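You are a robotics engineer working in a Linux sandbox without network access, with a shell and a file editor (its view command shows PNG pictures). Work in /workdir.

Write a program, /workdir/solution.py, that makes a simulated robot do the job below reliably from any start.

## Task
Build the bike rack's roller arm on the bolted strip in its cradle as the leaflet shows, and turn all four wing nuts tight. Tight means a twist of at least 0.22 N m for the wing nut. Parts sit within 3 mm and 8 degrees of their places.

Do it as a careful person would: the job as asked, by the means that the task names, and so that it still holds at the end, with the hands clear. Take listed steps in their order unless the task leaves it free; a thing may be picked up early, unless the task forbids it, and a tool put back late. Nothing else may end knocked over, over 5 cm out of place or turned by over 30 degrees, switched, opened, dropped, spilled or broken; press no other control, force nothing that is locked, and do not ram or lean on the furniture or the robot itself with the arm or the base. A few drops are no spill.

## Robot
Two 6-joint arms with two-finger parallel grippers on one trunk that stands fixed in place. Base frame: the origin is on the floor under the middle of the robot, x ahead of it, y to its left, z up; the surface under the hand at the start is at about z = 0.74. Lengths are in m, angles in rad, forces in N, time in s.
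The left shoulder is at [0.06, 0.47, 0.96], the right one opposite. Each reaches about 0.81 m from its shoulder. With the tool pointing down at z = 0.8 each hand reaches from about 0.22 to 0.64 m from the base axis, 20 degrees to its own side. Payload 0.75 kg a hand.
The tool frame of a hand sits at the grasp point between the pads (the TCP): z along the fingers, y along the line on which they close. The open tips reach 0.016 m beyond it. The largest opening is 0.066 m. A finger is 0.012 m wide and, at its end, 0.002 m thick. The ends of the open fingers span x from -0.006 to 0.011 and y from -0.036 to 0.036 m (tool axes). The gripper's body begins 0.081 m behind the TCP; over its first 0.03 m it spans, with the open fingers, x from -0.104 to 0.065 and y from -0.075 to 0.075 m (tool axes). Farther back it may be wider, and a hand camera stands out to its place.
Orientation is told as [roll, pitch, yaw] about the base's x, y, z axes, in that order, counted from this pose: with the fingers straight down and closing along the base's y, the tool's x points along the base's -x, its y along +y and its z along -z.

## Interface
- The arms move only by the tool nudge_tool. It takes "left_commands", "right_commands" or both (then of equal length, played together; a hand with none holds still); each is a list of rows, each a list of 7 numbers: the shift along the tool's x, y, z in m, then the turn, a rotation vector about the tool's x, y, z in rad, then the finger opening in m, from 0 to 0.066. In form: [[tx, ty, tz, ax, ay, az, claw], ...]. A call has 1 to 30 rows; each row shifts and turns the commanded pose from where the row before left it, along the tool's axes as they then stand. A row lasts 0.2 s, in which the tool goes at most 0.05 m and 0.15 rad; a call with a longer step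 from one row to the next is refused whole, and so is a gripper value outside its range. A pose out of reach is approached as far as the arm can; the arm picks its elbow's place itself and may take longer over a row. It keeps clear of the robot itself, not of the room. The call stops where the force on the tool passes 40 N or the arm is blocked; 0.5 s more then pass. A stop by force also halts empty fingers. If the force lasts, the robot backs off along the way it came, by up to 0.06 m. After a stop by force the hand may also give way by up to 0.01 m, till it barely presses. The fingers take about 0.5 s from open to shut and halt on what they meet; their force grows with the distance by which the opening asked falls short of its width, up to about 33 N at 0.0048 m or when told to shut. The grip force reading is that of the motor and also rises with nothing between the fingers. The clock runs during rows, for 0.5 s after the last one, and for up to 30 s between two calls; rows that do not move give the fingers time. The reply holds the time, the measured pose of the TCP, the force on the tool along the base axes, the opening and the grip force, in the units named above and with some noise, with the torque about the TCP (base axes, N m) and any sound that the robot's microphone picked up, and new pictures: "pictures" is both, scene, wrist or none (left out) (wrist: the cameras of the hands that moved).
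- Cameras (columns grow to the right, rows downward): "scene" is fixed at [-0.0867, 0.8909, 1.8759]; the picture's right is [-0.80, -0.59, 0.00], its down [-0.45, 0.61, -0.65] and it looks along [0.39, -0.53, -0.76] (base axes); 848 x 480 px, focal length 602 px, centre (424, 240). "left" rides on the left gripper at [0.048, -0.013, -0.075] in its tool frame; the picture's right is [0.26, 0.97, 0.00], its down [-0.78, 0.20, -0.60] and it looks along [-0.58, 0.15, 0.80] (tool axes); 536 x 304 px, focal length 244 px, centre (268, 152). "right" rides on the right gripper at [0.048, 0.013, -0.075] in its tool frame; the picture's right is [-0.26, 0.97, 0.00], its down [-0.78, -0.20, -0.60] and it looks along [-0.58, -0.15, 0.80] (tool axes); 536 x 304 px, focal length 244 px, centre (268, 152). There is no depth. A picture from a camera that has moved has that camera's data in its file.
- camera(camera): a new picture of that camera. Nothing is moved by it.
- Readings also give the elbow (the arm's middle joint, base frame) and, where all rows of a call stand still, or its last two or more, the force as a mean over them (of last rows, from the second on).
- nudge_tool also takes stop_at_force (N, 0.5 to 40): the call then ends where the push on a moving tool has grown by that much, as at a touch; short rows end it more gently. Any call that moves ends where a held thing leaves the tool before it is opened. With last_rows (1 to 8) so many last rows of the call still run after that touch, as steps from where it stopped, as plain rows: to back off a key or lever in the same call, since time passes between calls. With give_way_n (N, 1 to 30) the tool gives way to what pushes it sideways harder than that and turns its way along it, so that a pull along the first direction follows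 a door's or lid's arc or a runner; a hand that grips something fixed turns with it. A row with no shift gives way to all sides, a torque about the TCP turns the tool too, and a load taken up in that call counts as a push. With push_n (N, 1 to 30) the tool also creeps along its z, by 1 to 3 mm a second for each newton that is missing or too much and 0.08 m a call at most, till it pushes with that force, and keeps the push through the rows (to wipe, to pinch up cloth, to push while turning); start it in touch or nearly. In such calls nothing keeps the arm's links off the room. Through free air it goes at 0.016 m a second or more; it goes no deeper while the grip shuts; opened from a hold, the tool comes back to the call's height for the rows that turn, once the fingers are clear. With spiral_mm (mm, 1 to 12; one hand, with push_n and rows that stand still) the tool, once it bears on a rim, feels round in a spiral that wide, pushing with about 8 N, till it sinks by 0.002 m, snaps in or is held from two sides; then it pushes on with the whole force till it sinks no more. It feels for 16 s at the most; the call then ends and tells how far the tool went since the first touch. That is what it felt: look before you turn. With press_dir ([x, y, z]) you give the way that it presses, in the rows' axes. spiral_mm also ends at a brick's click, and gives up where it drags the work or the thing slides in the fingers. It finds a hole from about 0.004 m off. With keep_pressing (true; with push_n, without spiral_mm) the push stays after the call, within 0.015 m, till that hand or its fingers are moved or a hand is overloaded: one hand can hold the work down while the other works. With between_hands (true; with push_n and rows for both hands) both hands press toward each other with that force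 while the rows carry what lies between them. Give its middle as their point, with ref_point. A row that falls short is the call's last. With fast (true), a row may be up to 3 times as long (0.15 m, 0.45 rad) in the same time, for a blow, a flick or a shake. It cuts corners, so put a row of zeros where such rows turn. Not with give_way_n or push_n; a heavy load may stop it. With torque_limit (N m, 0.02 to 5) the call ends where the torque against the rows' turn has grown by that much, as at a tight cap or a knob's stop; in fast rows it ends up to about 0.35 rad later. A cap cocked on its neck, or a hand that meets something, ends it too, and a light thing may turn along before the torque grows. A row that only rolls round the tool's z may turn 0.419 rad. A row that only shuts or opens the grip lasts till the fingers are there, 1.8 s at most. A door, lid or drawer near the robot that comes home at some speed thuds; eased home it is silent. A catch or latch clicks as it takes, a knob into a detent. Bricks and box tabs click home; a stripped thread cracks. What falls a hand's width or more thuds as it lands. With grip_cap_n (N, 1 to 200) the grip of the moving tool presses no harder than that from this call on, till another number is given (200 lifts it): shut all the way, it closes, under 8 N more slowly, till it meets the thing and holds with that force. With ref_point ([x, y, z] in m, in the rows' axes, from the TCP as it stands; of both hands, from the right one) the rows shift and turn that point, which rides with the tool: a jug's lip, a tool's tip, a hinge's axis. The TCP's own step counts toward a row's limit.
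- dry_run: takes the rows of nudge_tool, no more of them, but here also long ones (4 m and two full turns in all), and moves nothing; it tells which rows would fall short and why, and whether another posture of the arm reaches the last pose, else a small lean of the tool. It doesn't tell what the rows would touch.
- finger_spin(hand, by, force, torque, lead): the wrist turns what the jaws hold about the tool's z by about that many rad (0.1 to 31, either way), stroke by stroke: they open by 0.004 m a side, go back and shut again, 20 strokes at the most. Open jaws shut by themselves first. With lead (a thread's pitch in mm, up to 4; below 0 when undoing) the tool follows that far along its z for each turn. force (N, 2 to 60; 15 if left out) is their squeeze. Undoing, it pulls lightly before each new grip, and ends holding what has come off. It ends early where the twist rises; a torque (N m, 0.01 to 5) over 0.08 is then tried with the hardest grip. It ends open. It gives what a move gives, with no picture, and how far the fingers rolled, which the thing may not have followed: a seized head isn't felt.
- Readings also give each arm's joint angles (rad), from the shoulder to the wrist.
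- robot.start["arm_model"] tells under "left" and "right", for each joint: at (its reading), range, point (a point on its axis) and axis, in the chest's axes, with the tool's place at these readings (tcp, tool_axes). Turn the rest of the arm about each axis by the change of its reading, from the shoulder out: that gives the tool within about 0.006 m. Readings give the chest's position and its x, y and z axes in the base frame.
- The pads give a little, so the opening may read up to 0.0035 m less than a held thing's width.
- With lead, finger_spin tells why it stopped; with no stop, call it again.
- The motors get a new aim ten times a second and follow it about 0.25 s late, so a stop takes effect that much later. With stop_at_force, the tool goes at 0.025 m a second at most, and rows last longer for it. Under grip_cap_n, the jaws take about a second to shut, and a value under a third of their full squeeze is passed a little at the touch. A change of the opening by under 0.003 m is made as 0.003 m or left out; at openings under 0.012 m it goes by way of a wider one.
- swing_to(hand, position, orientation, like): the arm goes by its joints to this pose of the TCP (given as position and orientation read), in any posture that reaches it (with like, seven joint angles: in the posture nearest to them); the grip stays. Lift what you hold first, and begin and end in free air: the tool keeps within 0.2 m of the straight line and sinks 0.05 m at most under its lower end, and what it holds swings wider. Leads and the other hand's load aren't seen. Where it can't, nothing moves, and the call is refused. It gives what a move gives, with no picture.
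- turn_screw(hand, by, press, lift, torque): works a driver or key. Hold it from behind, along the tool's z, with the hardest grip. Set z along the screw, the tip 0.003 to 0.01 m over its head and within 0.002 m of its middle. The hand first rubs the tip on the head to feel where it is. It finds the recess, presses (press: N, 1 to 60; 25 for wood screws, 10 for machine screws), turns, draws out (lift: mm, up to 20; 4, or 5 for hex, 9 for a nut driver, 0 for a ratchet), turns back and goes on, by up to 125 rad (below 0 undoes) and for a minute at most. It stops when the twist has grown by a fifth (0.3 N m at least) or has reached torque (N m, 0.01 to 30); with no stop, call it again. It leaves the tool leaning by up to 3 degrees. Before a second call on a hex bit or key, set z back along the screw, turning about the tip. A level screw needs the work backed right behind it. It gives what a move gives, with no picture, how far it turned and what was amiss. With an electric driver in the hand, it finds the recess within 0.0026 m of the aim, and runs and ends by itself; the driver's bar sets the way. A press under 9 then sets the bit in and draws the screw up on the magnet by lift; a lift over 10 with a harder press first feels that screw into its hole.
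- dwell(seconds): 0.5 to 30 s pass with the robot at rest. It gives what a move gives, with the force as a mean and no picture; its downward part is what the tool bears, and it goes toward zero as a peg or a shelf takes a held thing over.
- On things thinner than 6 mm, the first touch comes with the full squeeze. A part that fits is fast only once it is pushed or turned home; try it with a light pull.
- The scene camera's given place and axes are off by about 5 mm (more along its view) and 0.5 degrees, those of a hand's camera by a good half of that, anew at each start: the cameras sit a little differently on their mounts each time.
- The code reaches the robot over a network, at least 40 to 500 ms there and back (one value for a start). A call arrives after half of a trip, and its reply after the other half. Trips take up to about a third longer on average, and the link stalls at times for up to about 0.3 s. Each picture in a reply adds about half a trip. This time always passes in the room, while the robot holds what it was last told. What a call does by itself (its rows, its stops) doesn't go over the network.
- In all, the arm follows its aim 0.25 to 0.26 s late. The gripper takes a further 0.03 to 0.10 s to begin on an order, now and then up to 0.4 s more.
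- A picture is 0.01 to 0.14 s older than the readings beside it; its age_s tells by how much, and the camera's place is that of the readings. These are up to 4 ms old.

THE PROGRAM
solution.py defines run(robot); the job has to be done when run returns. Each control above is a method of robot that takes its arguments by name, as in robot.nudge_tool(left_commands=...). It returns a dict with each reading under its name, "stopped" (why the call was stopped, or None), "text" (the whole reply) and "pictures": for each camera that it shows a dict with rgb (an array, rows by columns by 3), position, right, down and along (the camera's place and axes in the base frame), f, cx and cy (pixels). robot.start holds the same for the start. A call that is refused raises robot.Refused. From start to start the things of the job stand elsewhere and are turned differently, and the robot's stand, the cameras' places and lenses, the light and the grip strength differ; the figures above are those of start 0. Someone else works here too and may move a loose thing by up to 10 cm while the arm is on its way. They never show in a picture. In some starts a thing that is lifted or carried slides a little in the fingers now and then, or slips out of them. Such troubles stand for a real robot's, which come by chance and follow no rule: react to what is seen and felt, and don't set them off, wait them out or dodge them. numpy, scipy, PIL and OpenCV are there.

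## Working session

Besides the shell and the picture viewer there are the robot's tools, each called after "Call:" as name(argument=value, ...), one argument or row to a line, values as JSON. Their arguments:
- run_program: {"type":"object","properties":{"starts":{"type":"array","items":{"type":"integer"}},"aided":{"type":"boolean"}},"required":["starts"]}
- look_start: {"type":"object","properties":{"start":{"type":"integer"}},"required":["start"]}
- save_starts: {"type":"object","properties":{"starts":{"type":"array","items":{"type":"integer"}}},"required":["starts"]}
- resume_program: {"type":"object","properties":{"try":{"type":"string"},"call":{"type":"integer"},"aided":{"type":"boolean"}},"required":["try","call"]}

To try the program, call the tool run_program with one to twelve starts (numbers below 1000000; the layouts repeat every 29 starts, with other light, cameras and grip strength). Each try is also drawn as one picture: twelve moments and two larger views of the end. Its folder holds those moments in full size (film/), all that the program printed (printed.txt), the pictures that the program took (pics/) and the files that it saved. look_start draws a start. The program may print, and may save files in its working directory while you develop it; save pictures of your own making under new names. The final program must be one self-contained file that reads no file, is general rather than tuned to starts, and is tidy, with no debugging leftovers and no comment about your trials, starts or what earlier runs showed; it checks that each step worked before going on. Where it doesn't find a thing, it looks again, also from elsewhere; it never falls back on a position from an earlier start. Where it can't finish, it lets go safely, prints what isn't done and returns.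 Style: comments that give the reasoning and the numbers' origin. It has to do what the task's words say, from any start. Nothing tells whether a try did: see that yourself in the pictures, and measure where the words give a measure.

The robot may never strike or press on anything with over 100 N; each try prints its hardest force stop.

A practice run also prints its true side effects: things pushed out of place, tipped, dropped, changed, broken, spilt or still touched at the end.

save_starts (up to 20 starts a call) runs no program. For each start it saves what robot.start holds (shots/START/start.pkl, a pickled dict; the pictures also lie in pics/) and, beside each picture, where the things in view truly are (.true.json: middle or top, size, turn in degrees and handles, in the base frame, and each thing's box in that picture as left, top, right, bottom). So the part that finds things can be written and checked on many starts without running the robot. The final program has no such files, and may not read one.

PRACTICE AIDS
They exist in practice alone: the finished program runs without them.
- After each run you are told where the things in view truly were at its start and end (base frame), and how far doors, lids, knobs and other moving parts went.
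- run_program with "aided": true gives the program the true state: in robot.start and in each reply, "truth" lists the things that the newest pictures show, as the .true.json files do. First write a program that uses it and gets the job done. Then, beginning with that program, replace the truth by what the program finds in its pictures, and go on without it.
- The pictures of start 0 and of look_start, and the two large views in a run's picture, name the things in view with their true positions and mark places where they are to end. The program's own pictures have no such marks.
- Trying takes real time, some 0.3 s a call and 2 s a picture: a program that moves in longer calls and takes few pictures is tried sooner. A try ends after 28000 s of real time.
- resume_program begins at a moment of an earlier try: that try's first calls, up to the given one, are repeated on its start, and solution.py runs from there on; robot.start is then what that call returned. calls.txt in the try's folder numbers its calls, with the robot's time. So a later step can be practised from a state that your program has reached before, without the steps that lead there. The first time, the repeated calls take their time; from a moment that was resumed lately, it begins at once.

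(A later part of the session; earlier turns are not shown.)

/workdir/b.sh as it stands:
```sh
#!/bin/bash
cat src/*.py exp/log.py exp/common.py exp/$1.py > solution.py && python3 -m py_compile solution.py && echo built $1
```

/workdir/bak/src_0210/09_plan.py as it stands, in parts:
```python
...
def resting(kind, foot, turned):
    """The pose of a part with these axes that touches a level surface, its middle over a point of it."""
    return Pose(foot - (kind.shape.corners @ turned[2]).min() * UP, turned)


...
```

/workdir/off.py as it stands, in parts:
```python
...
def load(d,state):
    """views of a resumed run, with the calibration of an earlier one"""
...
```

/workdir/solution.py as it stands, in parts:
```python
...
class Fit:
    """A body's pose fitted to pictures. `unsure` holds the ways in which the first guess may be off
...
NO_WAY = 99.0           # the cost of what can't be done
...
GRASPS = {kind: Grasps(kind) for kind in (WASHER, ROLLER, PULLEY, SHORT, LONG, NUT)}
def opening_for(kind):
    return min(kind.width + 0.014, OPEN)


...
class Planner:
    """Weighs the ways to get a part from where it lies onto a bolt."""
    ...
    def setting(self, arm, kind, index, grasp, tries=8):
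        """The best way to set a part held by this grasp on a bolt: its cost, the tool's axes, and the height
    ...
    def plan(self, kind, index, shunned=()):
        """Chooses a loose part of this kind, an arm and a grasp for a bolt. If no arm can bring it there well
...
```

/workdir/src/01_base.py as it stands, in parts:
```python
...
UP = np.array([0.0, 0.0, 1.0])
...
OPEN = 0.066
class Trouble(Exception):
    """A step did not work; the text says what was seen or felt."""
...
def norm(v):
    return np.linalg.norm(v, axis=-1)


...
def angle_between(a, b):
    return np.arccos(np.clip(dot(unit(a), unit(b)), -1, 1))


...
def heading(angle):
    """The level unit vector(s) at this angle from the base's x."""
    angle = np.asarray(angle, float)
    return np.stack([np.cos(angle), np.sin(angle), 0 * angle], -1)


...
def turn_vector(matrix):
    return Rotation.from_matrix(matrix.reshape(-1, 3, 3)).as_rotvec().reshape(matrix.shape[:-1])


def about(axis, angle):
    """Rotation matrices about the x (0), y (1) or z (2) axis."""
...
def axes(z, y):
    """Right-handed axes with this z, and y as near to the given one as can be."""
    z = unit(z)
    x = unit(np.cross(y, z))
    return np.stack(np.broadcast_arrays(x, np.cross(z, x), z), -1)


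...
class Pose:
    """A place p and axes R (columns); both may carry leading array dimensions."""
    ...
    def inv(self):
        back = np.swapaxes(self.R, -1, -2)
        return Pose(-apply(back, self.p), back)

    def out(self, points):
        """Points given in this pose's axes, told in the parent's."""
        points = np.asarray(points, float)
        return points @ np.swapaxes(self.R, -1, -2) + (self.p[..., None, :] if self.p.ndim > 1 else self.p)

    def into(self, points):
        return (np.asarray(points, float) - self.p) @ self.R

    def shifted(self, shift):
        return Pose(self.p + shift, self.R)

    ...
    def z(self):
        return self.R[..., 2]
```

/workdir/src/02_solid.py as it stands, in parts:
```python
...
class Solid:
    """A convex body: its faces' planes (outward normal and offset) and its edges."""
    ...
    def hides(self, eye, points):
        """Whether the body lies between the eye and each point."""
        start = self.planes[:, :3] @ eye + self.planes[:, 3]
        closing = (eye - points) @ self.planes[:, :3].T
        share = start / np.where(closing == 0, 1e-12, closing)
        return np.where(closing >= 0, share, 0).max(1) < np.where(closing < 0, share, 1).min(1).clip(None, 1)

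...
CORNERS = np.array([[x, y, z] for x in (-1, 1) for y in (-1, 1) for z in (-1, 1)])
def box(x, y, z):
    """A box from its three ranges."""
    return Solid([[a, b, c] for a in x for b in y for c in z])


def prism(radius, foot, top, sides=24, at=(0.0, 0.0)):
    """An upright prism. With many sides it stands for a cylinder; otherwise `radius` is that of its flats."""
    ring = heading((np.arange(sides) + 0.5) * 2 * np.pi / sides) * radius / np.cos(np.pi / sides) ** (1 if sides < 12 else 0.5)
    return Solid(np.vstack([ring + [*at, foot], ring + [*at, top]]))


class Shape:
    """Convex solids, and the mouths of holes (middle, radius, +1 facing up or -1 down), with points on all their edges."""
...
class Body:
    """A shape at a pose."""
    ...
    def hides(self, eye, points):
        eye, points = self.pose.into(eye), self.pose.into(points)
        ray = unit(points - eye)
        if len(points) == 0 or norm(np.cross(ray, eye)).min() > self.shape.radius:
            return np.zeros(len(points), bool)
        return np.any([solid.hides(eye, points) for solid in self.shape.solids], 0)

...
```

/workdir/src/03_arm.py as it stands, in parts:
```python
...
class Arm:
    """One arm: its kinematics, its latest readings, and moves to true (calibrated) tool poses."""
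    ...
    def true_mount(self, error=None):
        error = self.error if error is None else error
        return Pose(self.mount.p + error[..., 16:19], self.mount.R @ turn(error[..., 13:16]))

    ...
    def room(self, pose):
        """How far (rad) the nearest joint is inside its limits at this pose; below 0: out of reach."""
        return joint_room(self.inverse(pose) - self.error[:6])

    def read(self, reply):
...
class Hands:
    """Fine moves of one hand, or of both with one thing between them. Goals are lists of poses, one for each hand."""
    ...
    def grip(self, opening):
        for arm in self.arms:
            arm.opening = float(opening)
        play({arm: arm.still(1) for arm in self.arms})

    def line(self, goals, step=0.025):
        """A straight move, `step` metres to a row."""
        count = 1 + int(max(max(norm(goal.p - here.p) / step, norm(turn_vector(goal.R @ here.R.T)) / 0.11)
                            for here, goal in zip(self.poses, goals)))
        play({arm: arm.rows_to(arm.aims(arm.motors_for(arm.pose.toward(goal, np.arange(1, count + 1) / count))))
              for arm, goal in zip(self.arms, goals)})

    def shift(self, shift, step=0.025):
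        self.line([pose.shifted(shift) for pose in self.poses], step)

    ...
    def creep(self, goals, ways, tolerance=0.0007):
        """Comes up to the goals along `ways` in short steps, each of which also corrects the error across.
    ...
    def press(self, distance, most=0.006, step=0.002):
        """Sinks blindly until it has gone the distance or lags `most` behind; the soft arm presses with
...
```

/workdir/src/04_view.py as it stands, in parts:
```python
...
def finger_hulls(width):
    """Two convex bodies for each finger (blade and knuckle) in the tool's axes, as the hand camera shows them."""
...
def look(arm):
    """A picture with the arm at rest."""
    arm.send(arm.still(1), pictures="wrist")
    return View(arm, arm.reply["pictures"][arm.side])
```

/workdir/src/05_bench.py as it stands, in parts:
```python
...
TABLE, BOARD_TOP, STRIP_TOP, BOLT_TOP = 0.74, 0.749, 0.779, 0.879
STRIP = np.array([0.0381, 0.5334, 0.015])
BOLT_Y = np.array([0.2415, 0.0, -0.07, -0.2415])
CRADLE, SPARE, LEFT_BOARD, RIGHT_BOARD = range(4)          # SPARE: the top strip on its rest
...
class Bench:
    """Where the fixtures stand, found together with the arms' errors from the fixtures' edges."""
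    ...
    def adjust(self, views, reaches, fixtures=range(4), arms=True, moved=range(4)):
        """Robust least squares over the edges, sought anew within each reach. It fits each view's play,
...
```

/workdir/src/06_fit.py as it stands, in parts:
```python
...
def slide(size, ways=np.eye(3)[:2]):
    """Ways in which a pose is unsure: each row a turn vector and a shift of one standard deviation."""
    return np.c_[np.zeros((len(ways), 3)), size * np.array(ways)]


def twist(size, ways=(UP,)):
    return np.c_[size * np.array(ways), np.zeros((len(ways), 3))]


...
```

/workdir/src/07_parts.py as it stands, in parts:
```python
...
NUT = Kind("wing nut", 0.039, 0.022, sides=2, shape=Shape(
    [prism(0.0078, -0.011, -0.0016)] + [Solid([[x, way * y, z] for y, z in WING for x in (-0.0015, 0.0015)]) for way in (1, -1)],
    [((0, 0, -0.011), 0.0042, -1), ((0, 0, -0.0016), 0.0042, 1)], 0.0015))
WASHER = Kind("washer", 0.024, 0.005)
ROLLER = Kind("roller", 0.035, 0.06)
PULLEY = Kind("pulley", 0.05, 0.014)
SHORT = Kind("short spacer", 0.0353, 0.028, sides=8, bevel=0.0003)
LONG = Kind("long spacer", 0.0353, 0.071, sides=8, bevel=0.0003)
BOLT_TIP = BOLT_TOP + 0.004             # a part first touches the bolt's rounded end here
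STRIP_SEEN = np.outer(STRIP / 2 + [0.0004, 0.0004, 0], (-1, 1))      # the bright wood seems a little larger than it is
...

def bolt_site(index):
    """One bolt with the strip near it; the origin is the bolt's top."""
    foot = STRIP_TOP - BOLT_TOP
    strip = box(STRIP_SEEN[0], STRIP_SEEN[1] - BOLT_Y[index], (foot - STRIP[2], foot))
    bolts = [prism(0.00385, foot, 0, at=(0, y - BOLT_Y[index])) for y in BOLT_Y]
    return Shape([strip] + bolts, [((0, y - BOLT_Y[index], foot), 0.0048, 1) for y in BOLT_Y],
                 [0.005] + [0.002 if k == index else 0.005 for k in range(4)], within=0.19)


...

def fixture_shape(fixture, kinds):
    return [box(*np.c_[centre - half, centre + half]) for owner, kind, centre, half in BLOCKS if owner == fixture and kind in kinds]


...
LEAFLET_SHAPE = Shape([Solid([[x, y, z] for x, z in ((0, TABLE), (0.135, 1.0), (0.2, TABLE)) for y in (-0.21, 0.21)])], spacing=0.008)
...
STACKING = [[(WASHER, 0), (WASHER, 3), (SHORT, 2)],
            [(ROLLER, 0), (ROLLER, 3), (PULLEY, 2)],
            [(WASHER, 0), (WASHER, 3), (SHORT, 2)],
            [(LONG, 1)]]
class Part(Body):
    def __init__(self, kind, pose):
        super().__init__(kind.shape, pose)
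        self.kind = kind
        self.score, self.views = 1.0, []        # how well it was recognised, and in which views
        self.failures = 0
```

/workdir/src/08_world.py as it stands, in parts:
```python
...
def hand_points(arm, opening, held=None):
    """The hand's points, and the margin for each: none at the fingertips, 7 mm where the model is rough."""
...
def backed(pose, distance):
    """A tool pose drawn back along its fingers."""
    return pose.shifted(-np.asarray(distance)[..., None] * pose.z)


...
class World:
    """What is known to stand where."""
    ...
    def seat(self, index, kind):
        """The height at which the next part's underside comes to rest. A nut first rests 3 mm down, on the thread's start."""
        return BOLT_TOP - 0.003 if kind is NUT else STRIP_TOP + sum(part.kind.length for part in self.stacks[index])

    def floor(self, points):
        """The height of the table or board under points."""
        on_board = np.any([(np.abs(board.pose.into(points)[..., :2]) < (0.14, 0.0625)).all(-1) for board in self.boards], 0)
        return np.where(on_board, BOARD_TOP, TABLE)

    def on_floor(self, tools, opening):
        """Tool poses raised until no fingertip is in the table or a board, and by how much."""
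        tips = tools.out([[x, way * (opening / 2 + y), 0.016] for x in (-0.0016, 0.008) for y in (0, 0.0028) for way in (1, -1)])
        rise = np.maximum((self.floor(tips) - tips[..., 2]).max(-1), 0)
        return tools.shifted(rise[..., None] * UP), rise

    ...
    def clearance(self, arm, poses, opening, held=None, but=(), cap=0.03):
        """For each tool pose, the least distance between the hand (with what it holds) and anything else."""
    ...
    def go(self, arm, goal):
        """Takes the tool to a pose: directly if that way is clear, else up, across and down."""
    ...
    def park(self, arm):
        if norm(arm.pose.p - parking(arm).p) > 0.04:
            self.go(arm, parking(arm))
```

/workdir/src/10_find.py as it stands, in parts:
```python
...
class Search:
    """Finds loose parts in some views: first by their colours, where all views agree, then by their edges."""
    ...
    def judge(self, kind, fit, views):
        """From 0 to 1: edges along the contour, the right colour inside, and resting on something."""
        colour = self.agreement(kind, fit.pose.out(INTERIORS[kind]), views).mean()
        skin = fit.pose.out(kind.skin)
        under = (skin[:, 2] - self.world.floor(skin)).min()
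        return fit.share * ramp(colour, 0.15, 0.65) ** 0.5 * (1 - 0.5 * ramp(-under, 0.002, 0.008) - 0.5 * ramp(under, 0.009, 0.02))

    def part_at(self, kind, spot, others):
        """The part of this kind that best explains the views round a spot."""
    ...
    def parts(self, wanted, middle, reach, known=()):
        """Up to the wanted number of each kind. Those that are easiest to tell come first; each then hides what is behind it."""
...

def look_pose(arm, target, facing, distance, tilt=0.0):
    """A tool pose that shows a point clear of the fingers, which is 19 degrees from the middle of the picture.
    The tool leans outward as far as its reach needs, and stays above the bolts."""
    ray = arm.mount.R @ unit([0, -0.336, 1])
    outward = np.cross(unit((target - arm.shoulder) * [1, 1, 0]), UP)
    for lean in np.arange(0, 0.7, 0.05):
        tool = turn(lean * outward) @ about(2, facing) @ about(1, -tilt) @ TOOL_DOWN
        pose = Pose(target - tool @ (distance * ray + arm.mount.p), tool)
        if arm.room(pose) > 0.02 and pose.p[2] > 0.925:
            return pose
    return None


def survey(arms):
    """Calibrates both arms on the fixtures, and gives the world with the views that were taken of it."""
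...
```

```bash
cd /workdir; grep -n "parts(" t24.py; cat > src/11_work.py <<'E'


# ---------------------------------------------------------------- taking parts and setting them on bolts

SUPPLY = {WASHER: 4, ROLLER: 2, SHORT: 2, PULLEY: 1, LONG: 1, NUT: 4}
APPROACH = 0.045        # the last look at a part is from this far short of the grasp


def upright(pose):
    """The pose turned about its own place until its z is plumb, with the same end up."""
    return Pose(pose.p, axes(np.sign(pose.z[2] + 1e-9) * UP, pose.R[:, 1]) if abs(pose.R[2, 1]) < 0.9 else axes(UP, np.cross(UP, pose.R[:, 0])))


class Fitter:
    """The steps with single parts. Each one looks before it acts and checks afterward."""

    def __init__(self, world):
        self.world = world

    def make_way(self, arm):
        for other in self.world.arms:
            if other is not arm:
                self.world.park(other)

    def tour(self, arm, sights, distance):
        """Views of points, each with the hand's facing and tilt. Those that the arm can't take safely are left out."""
        world, views = self.world, []
        self.make_way(arm)
        for point, facing, tilt in sights:
            pose = look_pose(arm, point, facing, distance, tilt, lowest=0.82)
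            if pose and world.clearance(arm, pose[None], OPEN)[0] > 0.02:
                arm.opening = OPEN
                world.go(arm, pose)
                views.append(look(arm))
        return views

    def settle(self, part):
        """Takes out what a fit adds to a part that plainly stands or lies on the table or a board."""
        pose = part.pose
        if abs(pose.z[2]) > 0.99:
            pose = upright(pose)
        elif abs(pose.z[2]) < 0.1:
            pose = Pose(pose.p, axes(pose.z * [1, 1, 0], pose.R[:, 1]))
        skin = pose.out(part.kind.skin)
        under = (skin[:, 2] - self.world.floor(skin)).min()
        part.pose = pose.shifted(-under * UP) if under < 0.0025 else pose
        return part

    def find(self, kind, views, middle, reach):
        """Adds the parts of a kind that these views show and that aren't known yet."""
        world = self.world
        if views:
            world.bench.adjust(views, (4, 2), (CRADLE, LEFT_BOARD, RIGHT_BOARD), arms=False, moved=())
            wanted = dict.fromkeys(SUPPLY, 0) | {kind: self.missing(kind)}
            world.loose += map(self.settle, Search(world, views).parts(wanted, middle, reach, world.loose))

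    def missing(self, kind):
        return SUPPLY[kind] - sum(part.kind is kind for part in self.world.loose + sum(self.world.stacks, []))

    def seek_near(self, kind, point):
        """Looks round a place where a part was last seen."""
        arm = min(self.world.arms, key=lambda arm: norm(arm.shoulder - point))
        sights = [(np.r_[point[:2] + (x, y), 0.755], facing, 0) for x, y, facing in
                  ((-0.07, 0, 0), (0.05, 0, 0), (0, 0.05, -1.2 * arm.sign), (0, -0.05, 0.9 * arm.sign))]
        self.find(kind, self.tour(arm, sights, 0.25), point, (0.15, 0.15))

    def seek_everywhere(self, kind):
        middle = self.world.cradle.pose.p
        for arm in self.world.arms:
            if self.missing(kind):
                sights = [(middle + (x, arm.sign * y, 0.755), -0.5 * arm.sign * (k % 2), 0) for k, y in enumerate((0.56, 0.44, 0.32, 0.2, 0.06))
                          for x in (-0.17, -0.06, 0.06, 0.17)[::1 - 2 * (k % 2)]]
                self.find(kind, self.tour(arm, sights, 0.25), middle + (0, 0.33 * arm.sign, 0), (0.27, 0.36))

    def recognise(self, part, view):
        """Fits a loose part to a close view. Tells whether it is there."""
        kind, search = part.kind, Search(self.world, [view])
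        others = [other for other in self.world.loose if other is not part and norm(other.pose.p - part.pose.p) < 0.1]
        unsure = [slide(0.003), slide(0.0007, [UP]), twist(0.12), twist(0.06, np.eye(3)[:2])]
        fits = [Fit(part, [view], unsure, others)]
        if kind is NUT or search.judge(kind, fits[0], [view]) < 0.5:        # it may lie otherwise than was thought
            rival = Search(self.world, [view] + part.views).part_at(kind, part.pose.p, others)
            fits += [Fit(rival, [view], unsure, others)] if rival else []
        scores = [search.judge(kind, fit, [view]) - 0.03 * k for k, fit in enumerate(fits)]
        dbg("recognise", kind.name, scores=scores, shares=[fit.share for fit in fits], was=part.pose, now=[fit.pose for fit in fits])
        if max(scores) > 0.3:
            part.pose, part.views = fits[np.argmax(scores)].pose, [view] + part.views[:3]
            self.settle(part)
        return max(scores) > 0.3

    def check(self, part, view):
        """Whether a loose part is still there; if not, it is sought nearby."""
        if self.recognise(part, view):
            return True
        self.world.loose.remove(part)
        self.seek_near(part.kind, part.pose.p)
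        return False

    def take(self, move):
        """Picks a part up. Tells False if it turned out to lie otherwise, so that a new plan is needed."""
        world, part, arm, hands = self.world, move.part, move.arm, Hands(move.arm)
        planned, opening = part.pose @ move.grasp, opening_for(move.width)
        approach = backed(planned, APPROACH)
        self.make_way(arm)
        hands.grip(OPEN if world.clearance(arm, approach[None], OPEN)[0] > 0.008 else opening)
        world.go(arm, approach)
        if not self.check(part, look(arm)):
            return False
        tool = world.on_floor(part.pose @ move.grasp, opening)[0]
        if norm(tool.p - planned.p) > 0.005 or norm(turn_vector(tool.R @ planned.R.T)) > 0.2:
            part.failures += 0.1
            return False
        part.failures += 1
        hands.grip(opening)
        hands.creep([backed(tool, 0.012)], tool.z, 0.0015)
        hands.creep([tool], tool.z, 0.001)
        if world.on_floor(tool.shifted(-0.0015 * UP), opening)[1] > 0:      # the arm's height is unsure by that much, so feel for the table
            hands.press(0.003, most=0.0025)
        off = tool.into(arm.pose.p)
        dbg("at grasp", off=off, tool=tool)
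        if norm(off) > 0.005:
            hands.line([approach])
            raise Trouble(f"the fingers met something on their way to a {part.kind.name}")
        hands.grip(0)
        dbg("closed", width=arm.width, expected=move.width)
        # The pads give by up to 3.5 mm; an eight-sided part is 3 mm wider over its corners.
        if not -0.0075 < arm.width - move.width < 0.004 or arm.width < 0.002:
            hands.grip(opening)
            hands.line([approach])
            raise Trouble(f"the fingers closed to {arm.width:.4f} m on a {part.kind.name}")
        world.loose.remove(part)
        held = arm.pose.inv() @ part.pose
        arm.held = Part(part.kind, held.shifted([0, -move.grasp.inv().p[1] + held.p[1], 0] * np.array([0, -1, 0])))
        arm.held.failures = part.failures - 1
        hands.shift(0.012 * UP, 0.006)
        hands.shift(0.03 * UP)
        return True

    def fit_held(self, arm, view, size=1.0):
        """Finds how the part sits in the fingers. They centre it and square it to their faces; it may slide and swivel between them."""
        held, tool = arm.held, view.tool
        body, (x, y, z) = Body(held.shape, tool @ held.pose), tool.R.T
        unsure = [slide(0.003 * size, [x, z]), slide(0.0004, [y]), twist(0.13 * size, [y]), twist(0.03, [x, z])]
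        if held.kind.sides < 12:
            unsure.append(twist(0.15 * size, [body.pose.z]))
        fit = Fit(body, [view], unsure)
        dbg("held", held.kind.name, share=fit.share, count=fit.count, was=held.pose, now=tool.inv() @ fit.pose)
        if fit.share < 0.3 and size < 2.5:
            return self.fit_held(arm, view, 2.5)
        if fit.share < 0.3:
            raise Trouble(f"the {held.kind.name} is not to be seen in the fingers")
        held.pose = tool.inv() @ fit.pose

    def fit_bolt(self, index, view, guess, size):
        """The pose of a bolt's top as this view shows it."""
        world, arm = self.world, view.arm
        others = sum(world.stacks, []) + ([Body(arm.held.shape, view.tool @ arm.held.pose)] if arm.held else [])
        fit = Fit(Body(BOLT_SITES[world.strip_on][index], guess), [view], [slide(size), slide(0.6 * size, [UP]), twist(3 * size, np.eye(3))], others)
        dbg("bolt", index, share=fit.share, count=fit.count, was=guess, now=fit.pose)
        return fit

    def viewpoint(self, arm, over, index):
        """A pose beside the one over the bolt, from which the held part hides the least of the bolt."""
        tools = over.shifted(0.032 * heading(np.arange(12) * np.pi / 6))
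        bolt = self.world.bolt(index).p - np.arange(0, 0.03, 0.004)[:, None] * UP
        blockers = Shape([Solid(hull) for hull in finger_hulls(arm.width + 0.001)], spacing=1)
        best, scores = over, [-1]
        for k in np.flatnonzero((arm.room(tools) > -0.03) & (self.world.clearance(arm, tools, arm.width, arm.held) > 0.005)):
            camera = tools[k] @ arm.true_mount()
            local = camera.into(bolt)
            seen = (np.abs(local[:, :2]) < local[:, 2:] * [1.0, 0.58]).all(1).astype(float)
            for wide in 0.006 * CORNERS[::2] * [1, 1, 0]:
                seen += ~Body(arm.held.shape, tools[k] @ arm.held.pose).hides(camera.p, bolt + wide) \
                    & ~Body(blockers, tools[k]).hides(camera.p, bolt + wide) & (seen > 0)
            scores.append(seen.mean() - norm(local[0]))
            best = tools[k] if scores[-1] == max(scores) else best
        return best

    def set_on(self, arm, index):
        """Threads the held part on a bolt, lowers it and lets go."""
        world, held, hands = self.world, arm.held, Hands(arm)
        kind, bolt = held.kind, world.bolt(index)
        ends = [held.pose] + [held.pose @ Pose(R=about(0, np.pi))] * (kind is not NUT)
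        settings = [Planner(world, kind, index).setting(arm, end.inv()) for end in ends]
        end = np.argmin([setting[0] for setting in settings])
        cost, tool_axes, lowest = settings[end]
        if cost == NO_WAY:
            raise Trouble(f"the {kind.name} sits in the fingers so that it can't be set on its bolt")
        held.pose = ends[end]

        def over(height):
            """The tool's pose with the part upright, its underside this high over the bolt's tip."""
            part = upright(Pose(bolt.p + (BOLT_TIP - BOLT_TOP + height + kind.length / 2) * UP, tool_axes @ held.pose.R))
            return part @ held.pose.inv()

        for attempt in range(4):
            world.go(arm, self.viewpoint(arm, over(0.016), index))
            view = look(arm)
            self.fit_held(arm, view)
            fit = self.fit_bolt(index, view, bolt, 0.002)
            bolt = fit.pose if fit.share > 0.3 else bolt
            hands.line([over(0.016)], 0.012)
            hands.creep([over(0.008)], -UP, 0.0015)
            view = look(arm)
            self.fit_held(arm, view, 0.4)
            bolt = self.fit_bolt(index, view, bolt, 0.0007).pose
            hands.creep([over(0.002)], -UP)
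            # A part that misses stops within 4 mm under the tip. A nut comes to rest 7 mm under it.
            hands.press(0.013)
            view = look(arm)
            self.fit_held(arm, view)
            now = arm.pose @ held.pose
            depth = bolt.p[2] + BOLT_TIP - BOLT_TOP - now.p[2] + kind.length / 2
            dbg("pressed", kind.name, depth=depth, off=now.p - bolt.p, tilt=angle_between(now.z, UP))
            if depth > 0.005 and angle_between(now.z, UP) < 0.25 and norm((now.p - bolt.p)[:2]) < 0.005:
                break
            hands.shift((0.014 + depth) * UP, 0.008)
        else:
            raise Trouble(f"the {kind.name} does not go onto its bolt")
        if kind is not NUT:
            gone = hands.press(max(BOLT_TIP - depth - lowest - 0.002, 0), most=0.008, step=0.012)
            dbg("lowered", gone=gone, asked=BOLT_TIP - depth - lowest - 0.002)
        hands.grip(opening_for(kind.width))
        arm.held = None
        self.rise(arm, bolt.p[2] + 0.018)
        part = Part(kind, upright(Pose(bolt.p + (world.seat(index, kind) + kind.length / 2 - BOLT_TOP) * UP, now.R)))
        self.check_seat(arm, part, index, bolt)

    def rise(self, arm, height):
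        """Straight up, until the fingertips are at this height."""
        rise = height - arm.pose.out(hand_points(arm, arm.width)[0])[:, 2].min()
        Hands(arm).shift(max(rise, 0.005) * UP, 0.015)

    def check_seat(self, arm, part, index, bolt):
        """Looks whether the part has come to rest where it belongs."""
        world = self.world
        Hands(arm).grip(OPEN)
        view = look(arm)
        others = world.stacks[index] + [world.bolted]
        fit = Fit(part, [view], [slide(0.001), slide(0.002, [UP]), twist(0.15), twist(0.02, np.eye(3)[:2])], others)
        dbg("seat", part.kind.name, share=fit.share, count=fit.count, was=part.pose, now=fit.pose)
        part.pose = fit.pose if part.kind is NUT else part.pose
        world.stacks[index].append(part)

    def put_down(self, arm, stop):
        """Lays the held part on the table, and looks how it has come to lie."""
        world, held, hands = self.world, arm.held, Hands(arm)
        kind, opening = held.kind, opening_for(arm.width + 0.002)
        tool = stop @ held.pose.inv()
        world.go(arm, tool.shifted(0.03 * UP))
        self.fit_held(arm, look(arm))
        # The tool keeps its planned axes and sinks until the part or a fingertip is on the table.
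        tool = world.on_floor(resting(kind, stop.p * [1, 1, 0] + TABLE * UP, tool.R @ held.pose.R) @ held.pose.inv(), opening)[0]
        hands.creep([tool.shifted(0.002 * UP)], -UP, 0.003)
        hands.press(0.004, most=0.002)
        pose = arm.pose @ held.pose
        hands.grip(opening)
        arm.held = None
        if kind is NUT and pose.z[2] > 0.72:
            pose = upright(Pose(pose.out([0, 0, -0.011]) + 0.011 * UP, pose.R))
        part = Part(kind, resting(kind, pose.p * [1, 1, 0] + TABLE * UP, pose.R))
        part.failures = held.failures + 0.2
        world.loose.append(part)
        hands.line([backed(arm.pose, APPROACH).shifted(0.005 * UP)], 0.015)
        hands.grip(OPEN)
        self.check(part, look(arm))

    def bring(self, kind, index):
        """Gets a part of this kind onto a bolt."""
        world = self.world
        for attempt in range(14):
            if self.missing(kind):
                self.seek_everywhere(kind)
            move = Planner(world, kind, index).plan([part for part in world.loose if part.kind is kind])
            if move.part is None:
                raise Trouble(f"no {kind.name} is to be found within reach")
            dbg("move", kind.name, index, move.arm.side, cost=move.cost, at=move.part.pose, stop=move.stop, tool=move.part.pose @ move.grasp)
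            if not self.take(move):
                continue
            if move.stop:
                self.put_down(move.arm, move.stop)
                continue
            self.set_on(move.arm, index)
            return
        raise Trouble(f"a {kind.name} could not be set on its bolt")
E
python - <<'E'
s=open('src/11_work.py').read()
s=s.replace("held.shifted([0, -move.grasp.inv().p[1] + held.p[1], 0] * np.array([0, -1, 0]))","Pose(held.p * [1, 0, 1] + move.grasp.inv().p * [0, 1, 0], move.grasp.R.T)")
open('src/11_work.py','w').write(s)
s=open('src/10_find.py').read()
s=s.replace("distance, tilt=0.0):","distance, tilt, lowest=0.925):").replace("pose.p[2] > 0.925","pose.p[2] > lowest").replace("as far as its reach needs, and stays above the bolts.","as far as its reach needs; unless told otherwise, it stays above the bolts.")
open('src/10_find.py','w').write(s)
s=open('src/07_parts.py').read()
old=s[s.index("def bolt_site"):s.index("def fixture_shape")]
s=s.replace(old,'''def bolt_site(index, strip_top):
    """One bolt with the strip that it stands out of; the origin is the bolt's top."""
    foot = strip_top - BOLT_TOP
    strip = box(STRIP_SEEN[0], STRIP_SEEN[1] - BOLT_Y[index], (foot - STRIP[2], foot))
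    bolts = [prism(0.00385, foot, 0, at=(0, y - BOLT_Y[index])) for y in BOLT_Y]
    return Shape([strip] + bolts, [((0, y - BOLT_Y[index], foot), 0.0048, 1) for y in BOLT_Y],
                 [0.005] + [0.002 if k == index else 0.005 for k in range(4)], within=0.19)


BUILT_TOP = STRIP_TOP + LONG.length + STRIP[2]          # the top strip's upper face, once it is on
BOLT_SITES = [[bolt_site(index, top) for index in range(4)] for top in (STRIP_TOP, BUILT_TOP)]


''')
open('src/07_parts.py','w').write(s)
E
cat > exp/log.py <<'E'


import pickle, time, traceback, sys
np.set_printoptions(precision=4, suppress=True, linewidth=200)
LOG = []; DBG = []; STATES = []
def plain(v):
    if isinstance(v, Pose): return ('pose', v.p.copy(), v.R.copy())
    if isinstance(v, (list, tuple)): return [plain(x) for x in v]
    return v
def dbg(tag, *a, **k):
    if tag == 'state': return STATES.append((len(LOG) - 1, a[1:], state_of(a[0])))
    DBG.append((len(LOG) - 1, tag, plain(a), {n: plain(v) for n, v in k.items()}))
class Logged:
    def __init__(s, robot):
        s.r = robot; s.start = robot.start; s.Refused = robot.Refused; s.log = LOG; LOG.append(('start', {}, robot.start))
    def __getattr__(s, name):
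        def call(**kw):
            r = getattr(s.r, name)(**kw); s.log.append((name, kw, r)); return r
        return call
    def dump(s):
        pickle.dump(s.log, open('log.pkl', 'wb')); pickle.dump((DBG, STATES), open('dbg.pkl', 'wb'))
_run = globals().get('run')
def run(robot):
    robot = Logged(robot)
    try: main(robot)
    except Exception: print(traceback.format_exc()[-900:])
    finally: robot.dump()
E
cp exp/common.py exp/common_old.py; cat > exp/common.py <<'E'
NAMED = {k.name: k for k in GRASPS}
def state_of(w):
    P = lambda p: (p.kind.name, p.pose.p, p.pose.R, p.failures)
    return dict(places=w.bench.places.copy(), bleed=w.bench.bleed.copy(), errors=[a.error.copy() for a in w.arms], loose=[P(p) for p in w.loose],
                stacks=[[P(p) for p in s] for s in w.stacks], top=(w.top_strip.pose.p, w.top_strip.pose.R), leaflet=(w.others[1].pose.p, w.others[1].pose.R),
                strip_on=w.strip_on, opening=[a.opening for a in w.arms], mounts=[(a.mount.p, a.mount.R) for a in w.arms],
                held=[P(a.held) if a.held and hasattr(a.held, 'kind') else None for a in w.arms])
def world_of(S, arms):
    def P(t):
        p = Part(NAMED[t[0]], Pose(t[1], t[2])); p.failures = t[3]; return p
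    for a, e, o, m, h in zip(arms, S['errors'], S['opening'], S['mounts'], S['held']): a.error = e; a.opening = o; a.mount = Pose(*m); a.held = P(h) if h else None
    B = Bench(arms); B.places = S['places']; B.bleed = S['bleed']; w = World(arms, B)
    w.loose = [P(t) for t in S['loose']]; w.stacks = [[P(t) for t in s] for s in S['stacks']]
    w.top_strip.pose = Pose(*S['top']); w.others.append(Body(LEAFLET_SHAPE, Pose(*S['leaflet']))); w.strip_on = S['strip_on']
    return w
def restore(robot, run, call):
    """call: index in that run's own log"""
    S = [s for c, _, s in pickle.load(open('/workdir/runs/%s/dbg.pkl' % run, 'rb'))[1] if c == call][-1]
    st = pickle.load(open('/workdir/shots/%s/start.pkl' % run.split('_start')[1], 'rb'))
    now = robot.start; robot.start = st
    arms = [Arm(robot, s) for s in ('left', 'right')]; robot.start = now
    for a in arms: a.read(now)
    return world_of(S, arms)
def mm(v): return np.round(np.array(v) * 1e3, 1)
E
cat > exp/e14.py <<'E'
def main(robot):
    arms=[Arm(robot,s) for s in('left','right')]
    world,views=survey(arms); F=Fitter(world)
    world.loose=[F.settle(p) for p in Search(world,views).parts(SUPPLY,world.cradle.pose.p,(.27,.66))]
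    for kind,i in sum(STACKING,[]):
        dbg('state',world,kind.name,i)
        F.bring(kind,i)
    dbg('state',world,'stacked')
    for a in arms: world.park(a)
E
./b.sh e14; ls shots | wc -l; cat /tmp/a.txt /tmp/b.txt
```

```text
7:    S=Search(W,V); P=S.parts(NEED,B.places[0],(.3,.63)); msg=[]
built e14
29
2 27s wing 2 l c4.0 @[0.29 0.49] t120 pl22 R16 ->t108 l0
6 81s short2 l c1.4 @[0.5  0.31] t0 pl0 ->t0 l0; wing 2 r c4.0 @[ 0.43 -0.5 ] t89 pl20 R16 ->t109 l0
8 70s short2 l c1.6 @[0.4  0.19] t0 pl0 ->t0 l0
11 109s short2 l c1.6 @[0.53 0.25] t20 pl9 ->t0 l15
4 53s wing 2 r c4.2 @[ 0.65 -0.3 ] t92 pl20 R10 ->t75 l0
7 93s 
10 87s 
```

Call:
run_program(
  starts=[1],
  aided=true,
)

```text
start 1: the program ran to its end; ended at 768 s after 621 calls; force stops 0; side effects: none; picture: runs/020_start1/film.png
truly, at the start (base frame, m): top strip middle [0.573, -0.003, 0.768], turned -86.0 degrees; rack roller middle [0.393, 0.307, 0.77], turned 65.0 degrees; nylon washer middle [0.41, 0.387, 0.759], turned -90.0 degrees; nylon washer middle [0.41, 0.453, 0.759], turned -90.0 degrees; short spacer middle [0.454, 0.391, 0.763], turned 0.0 degrees; rack roller middle [0.471, -0.396, 0.779], turned -73.0 degrees; nylon washer middle [0.422, -0.338, 0.759], turned -86.0 degrees; nylon washer middle [0.427, -0.404, 0.759], turned -86.0 degrees; short spacer middle [0.491, -0.333, 0.763], turned -86.0 degrees; rope pulley middle [0.554, -0.398, 0.756], turned 74.0 degrees; long spacer middle [0.459, 0.469, 0.784], turned -11.0 degrees; wing nut middle [0.346, 0.476, 0.757], turned -63.0 degrees; wing nut middle [0.309, 0.348, 0.75], turned -8.0 degrees; wing nut middle [0.359, -0.291, 0.747], turned 180.0 degrees; wing nut middle [0.357, -0.409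, 0.76], turned -176.0 degrees; bolted strip middle [0.47, 0.03, 0.823], turned -90.0 degrees
truly, at the end (base frame, m): top strip middle [0.573, -0.003, 0.768], turned -86.0 degrees; rack roller middle [0.471, 0.27, 0.818], turned 66.0 degrees; nylon washer middle [0.471, 0.271, 0.85], turned -81.0 degrees; short spacer middle [0.471, -0.041, 0.839], turned 119.0 degrees; rack roller middle [0.471, -0.211, 0.818], turned -74.0 degrees; nylon washer middle [0.47, -0.212, 0.85], turned -78.0 degrees; short spacer middle [0.471, -0.04, 0.797], turned 29.0 degrees; rope pulley middle [0.471, -0.04, 0.818], turned 75.0 degrees; long spacer middle [0.471, 0.029, 0.818], turned -23.0 degrees; wing nut middle [0.344, 0.479, 0.756], turned -63.0 degrees; wing nut middle [0.309, 0.347, 0.749], turned -8.0 degrees; wing nut middle [0.359, -0.291, 0.747], turned 180.0 degrees; wing nut middle [0.358, -0.409, 0.76], turned -176.0 degrees; left peg board middle [0.444, 0.42, 0.751], turned -90.0 degrees; right peg board middle [0.46, -0.368, 0.752], turned -86.0 degrees
```

View /workdir/runs/020_start1/film.png

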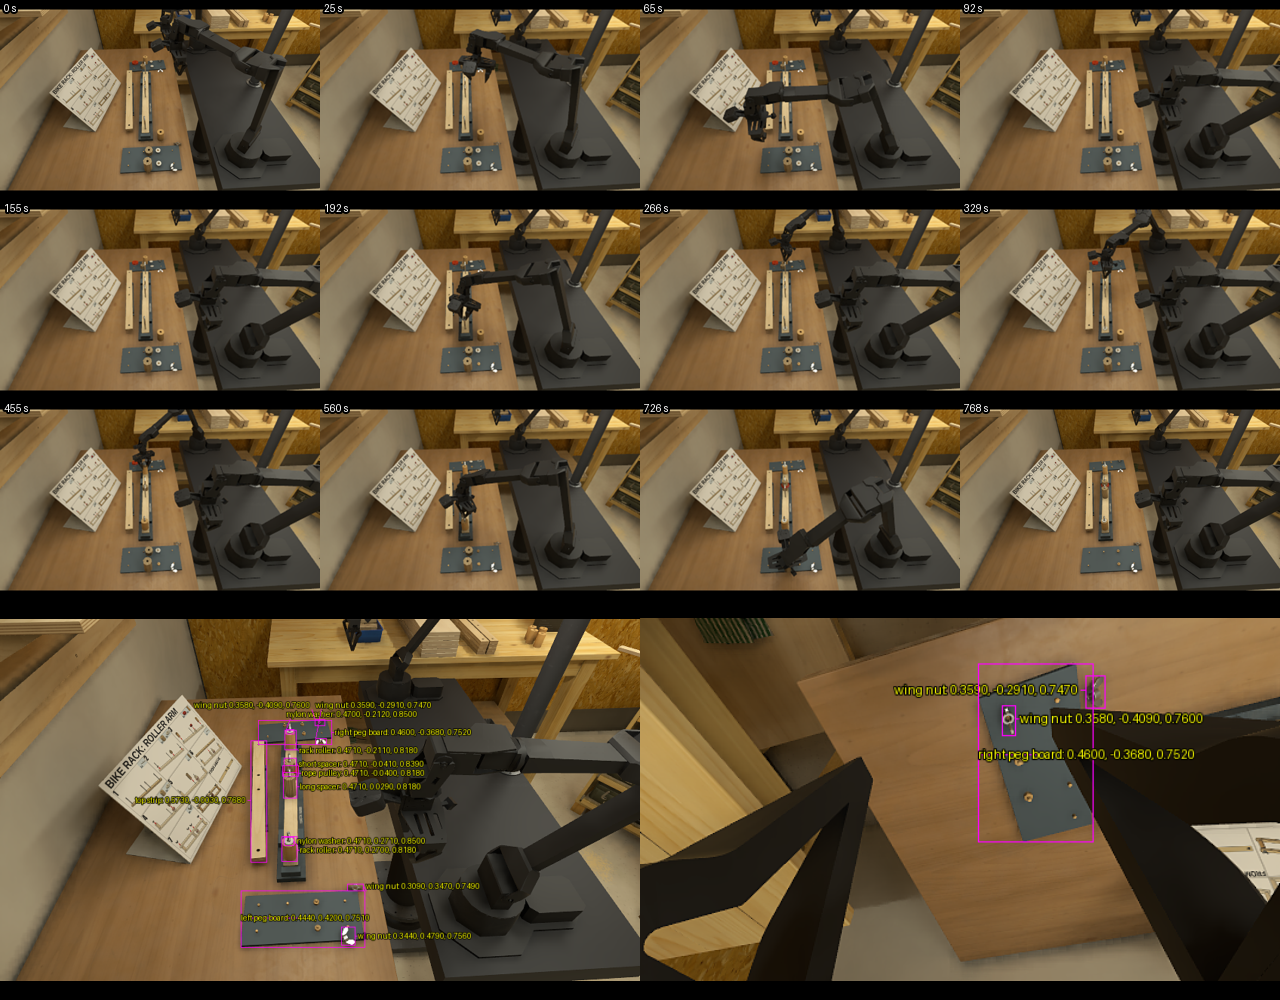

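```bash
cd /workdir
cat > d.py <<'E'
# d.py run [tags,] [from] [to]
import pickle,sys,glob,numpy as np
from scipy.spatial.transform import Rotation as Ro
np.set_printoptions(precision=1,suppress=True,linewidth=220)
d=glob.glob('/workdir/runs/%s*'%sys.argv[1])[0]; D,S=pickle.load(open(d+'/dbg.pkl','rb'))
tags=sys.argv[2].split(',') if len(sys.argv)>2 and sys.argv[2]!='all' else None
lo=int(sys.argv[3]) if len(sys.argv)>3 else 0; hi=int(sys.argv[4]) if len(sys.argv)>4 else 1e9
isp=lambda v:isinstance(v,(tuple,list)) and len(v)==3 and isinstance(v[0],str) and v[0]=='pose'
A=lambda v,f='%.1f':'['+' '.join(f%x for x in np.ravel(v))+']'
def f(n,v,k):
    if isp(v):
        if n=='now' and 'was' in k: w=k['was']; return A((v[1]-w[1])*1e3)+A(np.degrees(Ro.from_matrix(v[2]@w[2].T).as_rotvec()),'%.0f')
        return A(v[1],'%.3f')+'t%.0f'%np.degrees(np.arccos(np.clip(v[2][2,2],-1,1)))
    if isinstance(v,list): return ' '.join(f(n,x,k) for x in v)
    if v is None or isinstance(v,(str,bool)): return str(v)
    if n in('across','ahead','off','depth','gone','asked','width','expected','height'): return A(np.array(v)*1e3)
    return A(v,'%.2f') if np.ndim(v) else '%.2f'%v if isinstance(v,float) else str(v)
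for c,t,a,k in D:
    if (tags is None or t in tags) and lo<=c<=hi: print(c,t,*[f('',x,{}) for x in a],*[n+'='+f(n,v,k) for n,v in k.items() if n!='was'])
if tags==['state']: print([(c,t) for c,t,_ in S])
E
python d.py 020 all 0 190; python d.py 020 pressed,seat,lowered,recognise
```

```text
66 move washer 0 left cost=0.09 at=[0.411 0.454 0.759]t0 stop=None tool=[0.411 0.455 0.770]t165
69 recognise washer scores=0.65 shares=0.85 now=[-1.6 -2.0 -0.2][0 -0 0]
74 creep 4 across=[0.2] ahead=[0.1]
77 creep 3 across=[0.8] ahead=[0.2]
77 at grasp off=[-0.8 0.2 -0.2] tool=[0.409 0.453 0.769]t165
78 closed width=[22.0] expected=[24.0]
82 held washer share=0.54 count=36 now=[-0.5 0.0 0.4][-0 -1 0]
82 bolt 0 share=0.78 count=102 now=[-2.2 -1.0 -0.6][0 -0 -0]
87 creep 4 across=[1.0] ahead=[-0.2]
88 held washer share=0.57 count=35 now=[-0.1 -0.0 0.2][0 0 -0]
88 bolt 0 share=0.72 count=128 now=[0.3 0.3 0.0][0 -0 -0]
94 creep 6 across=[0.7] ahead=[-0.2]
103 held washer share=0.48 count=34 now=[-0.2 -0.0 0.5][-0 -1 0]
103 pressed washer depth=[11.7] off=[1.2 -0.4 -5.2] tilt=0.02
109 lowered gone=[69.6] asked=[69.5]
113 seat washer share=0.57 count=23 now=[1.0 -0.1 0.4][-0 -0 0]
113 move washer 3 right cost=0.09 at=[0.426 -0.336 0.759]t0 stop=None tool=[0.426 -0.336 0.770]t165
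117 recognise washer scores=0.87 shares=0.87 now=[-0.6 1.6 -0.0][-1 -1 -0]
122 creep 4 across=[0.7] ahead=[0.4]
125 creep 3 across=[0.8] ahead=[0.2]
125 at grasp off=[0.0 0.8 -0.2] tool=[0.426 -0.335 0.770]t165
126 closed width=[22.7] expected=[24.0]
132 held washer share=0.50 count=36 now=[-0.3 -0.1 0.1][-0 -1 0]
132 bolt 3 share=0.56 count=60 now=[-1.4 1.1 -0.3][-0 -0 -0]
135 creep 2 across=[1.2] ahead=[-0.1]
136 held washer share=0.52 count=35 now=[0.0 0.0 0.3][-0 -1 0]
136 bolt 3 share=0.66 count=154 now=[0.6 0.2 0.3][0 -0 0]
152 creep 15 across=[0.9] ahead=[-0.3]
159 held washer share=0.61 count=36 now=[-0.2 -0.1 0.6][-0 0 0]
159 pressed washer depth=[3.7] off=[2.7 0.3 2.8] tilt=0.02
162 held washer share=0.56 count=36 now=[-0.3 -0.0 0.6][-0 -3 0]
162 bolt 3 share=0.67 count=115 now=[-0.9 0.1 0.2][-0 -0 -0]
166 creep 3 across=[0.5] ahead=[-0.3]
167 held washer share=0.54 count=36 now=[-0.1 -0.0 0.2][-0 1 0]
167 bolt 3 share=0.65 count=160 now=[0.4 -0.1 0.1][0 -0 0]
170 creep 3 across=[0.2] ahead=[0.8]
178 held washer share=0.51 count=32 now=[-0.0 -0.2 -1.6][-0 6 0]
178 pressed washer depth=[9.3] off=[-0.5 -0.1 -2.8] tilt=0.11
185 lowered gone=[72.9] asked=[71.9]
189 seat washer share=0.63 count=32 now=[-0.8 -0.1 -0.7][-0 -0 -0]
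189 move short spacer 2 right cost=0.23 at=[0.496 -0.330 0.763]t0 stop=None tool=[0.496 -0.331 0.771]t165
69 recognise washer scores=0.65 shares=0.85 now=[-1.6 -2.0 -0.2][0 -0 0]
103 pressed washer depth=[11.7] off=[1.2 -0.4 -5.2] tilt=0.02
109 lowered gone=[69.6] asked=[69.5]
113 seat washer share=0.57 count=23 now=[1.0 -0.1 0.4][-0 -0 0]
117 recognise washer scores=0.87 shares=0.87 now=[-0.6 1.6 -0.0][-1 -1 -0]
159 pressed washer depth=[3.7] off=[2.7 0.3 2.8] tilt=0.02
178 pressed washer depth=[9.3] off=[-0.5 -0.1 -2.8] tilt=0.11
185 lowered gone=[72.9] asked=[71.9]
189 seat washer share=0.63 count=32 now=[-0.8 -0.1 -0.7][-0 -0 -0]
194 recognise short spacer scores=0.82 shares=0.82 now=[-0.1 1.4 -0.2][-1 -0 -0]
229 pressed short spacer depth=[11.5] off=[0.6 1.0 6.5] tilt=0.02
236 lowered gone=[77.0] asked=[76.6]
240 seat short spacer share=0.62 count=36 now=[1.1 -0.2 1.9][0 0 -1]
244 recognise roller scores=0.59 shares=0.59 now=[-1.9 -1.9 -0.9][0 -1 1]
279 pressed roller depth=[12.2] off=[-0.3 0.1 21.8] tilt=0.01
287 lowered gone=[84.5] asked=[84.8]
291 seat roller share=0.70 count=103 now=[0.3 -0.8 0.7][0 -0 4]
295 recognise roller scores=0.77 shares=0.77 now=[-0.2 0.8 -0.4][-0 -0 -1]
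325 pressed roller depth=[12.4] off=[-0.2 0.2 21.6] tilt=0.00
338 lowered gone=[84.1] asked=[84.6]
342 seat roller share=0.67 count=99 now=[1.2 0.3 2.5][-1 -0 -1]
345 recognise pulley scores=0.91 shares=0.91 now=[0.0 1.3 0.2][-1 -2 -0]
378 pressed pulley depth=[11.4] off=[-0.4 0.7 -0.4] tilt=0.01
384 lowered gone=[62.7] asked=[62.6]
388 seat pulley share=0.85 count=56 now=[0.2 0.5 1.0][0 0 0]
392 recognise washer scores=0.80 shares=0.80 now=[-2.0 -1.5 -0.2][1 -1 -0]
419 pressed washer depth=[3.2] off=[1.7 0.1 3.3] tilt=0.02
439 pressed washer depth=[3.9] off=[3.5 -1.1 2.6] tilt=0.01
458 pressed washer depth=[10.2] off=[-0.1 -0.3 -3.7] tilt=0.03
460 lowered gone=[20.4] asked=[20.3]
464 seat washer share=0.64 count=41 now=[0.2 -0.1 0.5][0 -0 -1]
468 recognise washer scores=0.86 shares=0.86 now=[-0.1 1.2 -0.2][-1 0 -0]
499 pressed washer depth=[11.3] off=[-0.0 -0.5 -4.8] tilt=0.00
501 lowered gone=[19.0] asked=[19.2]
505 seat washer share=0.71 count=34 now=[-0.0 -0.3 0.5][-0 0 0]
509 recognise short spacer scores=0.86 shares=0.86 now=[-2.0 -0.3 -0.8][4 1 -2]
544 pressed short spacer depth=[3.5] off=[2.5 -0.3 14.5] tilt=0.01
561 pressed short spacer depth=[15.7] off=[0.2 1.1 2.3] tilt=0.00
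568 lowered gone=[43.9] asked=[44.3]
572 seat short spacer share=0.85 count=47 now=[0.2 -0.6 1.9][0 0 1]
577 recognise long spacer scores=0.76 shares=0.76 now=[-1.8 -1.8 -1.0][0 -0 1]
608 pressed long spacer depth=[14.1] off=[-0.5 0.9 25.4] tilt=0.01
616 lowered gone=[89.0] asked=[87.9]
620 seat long spacer share=0.67 count=61 now=[0.8 -0.9 1.3][1 0 1]
```

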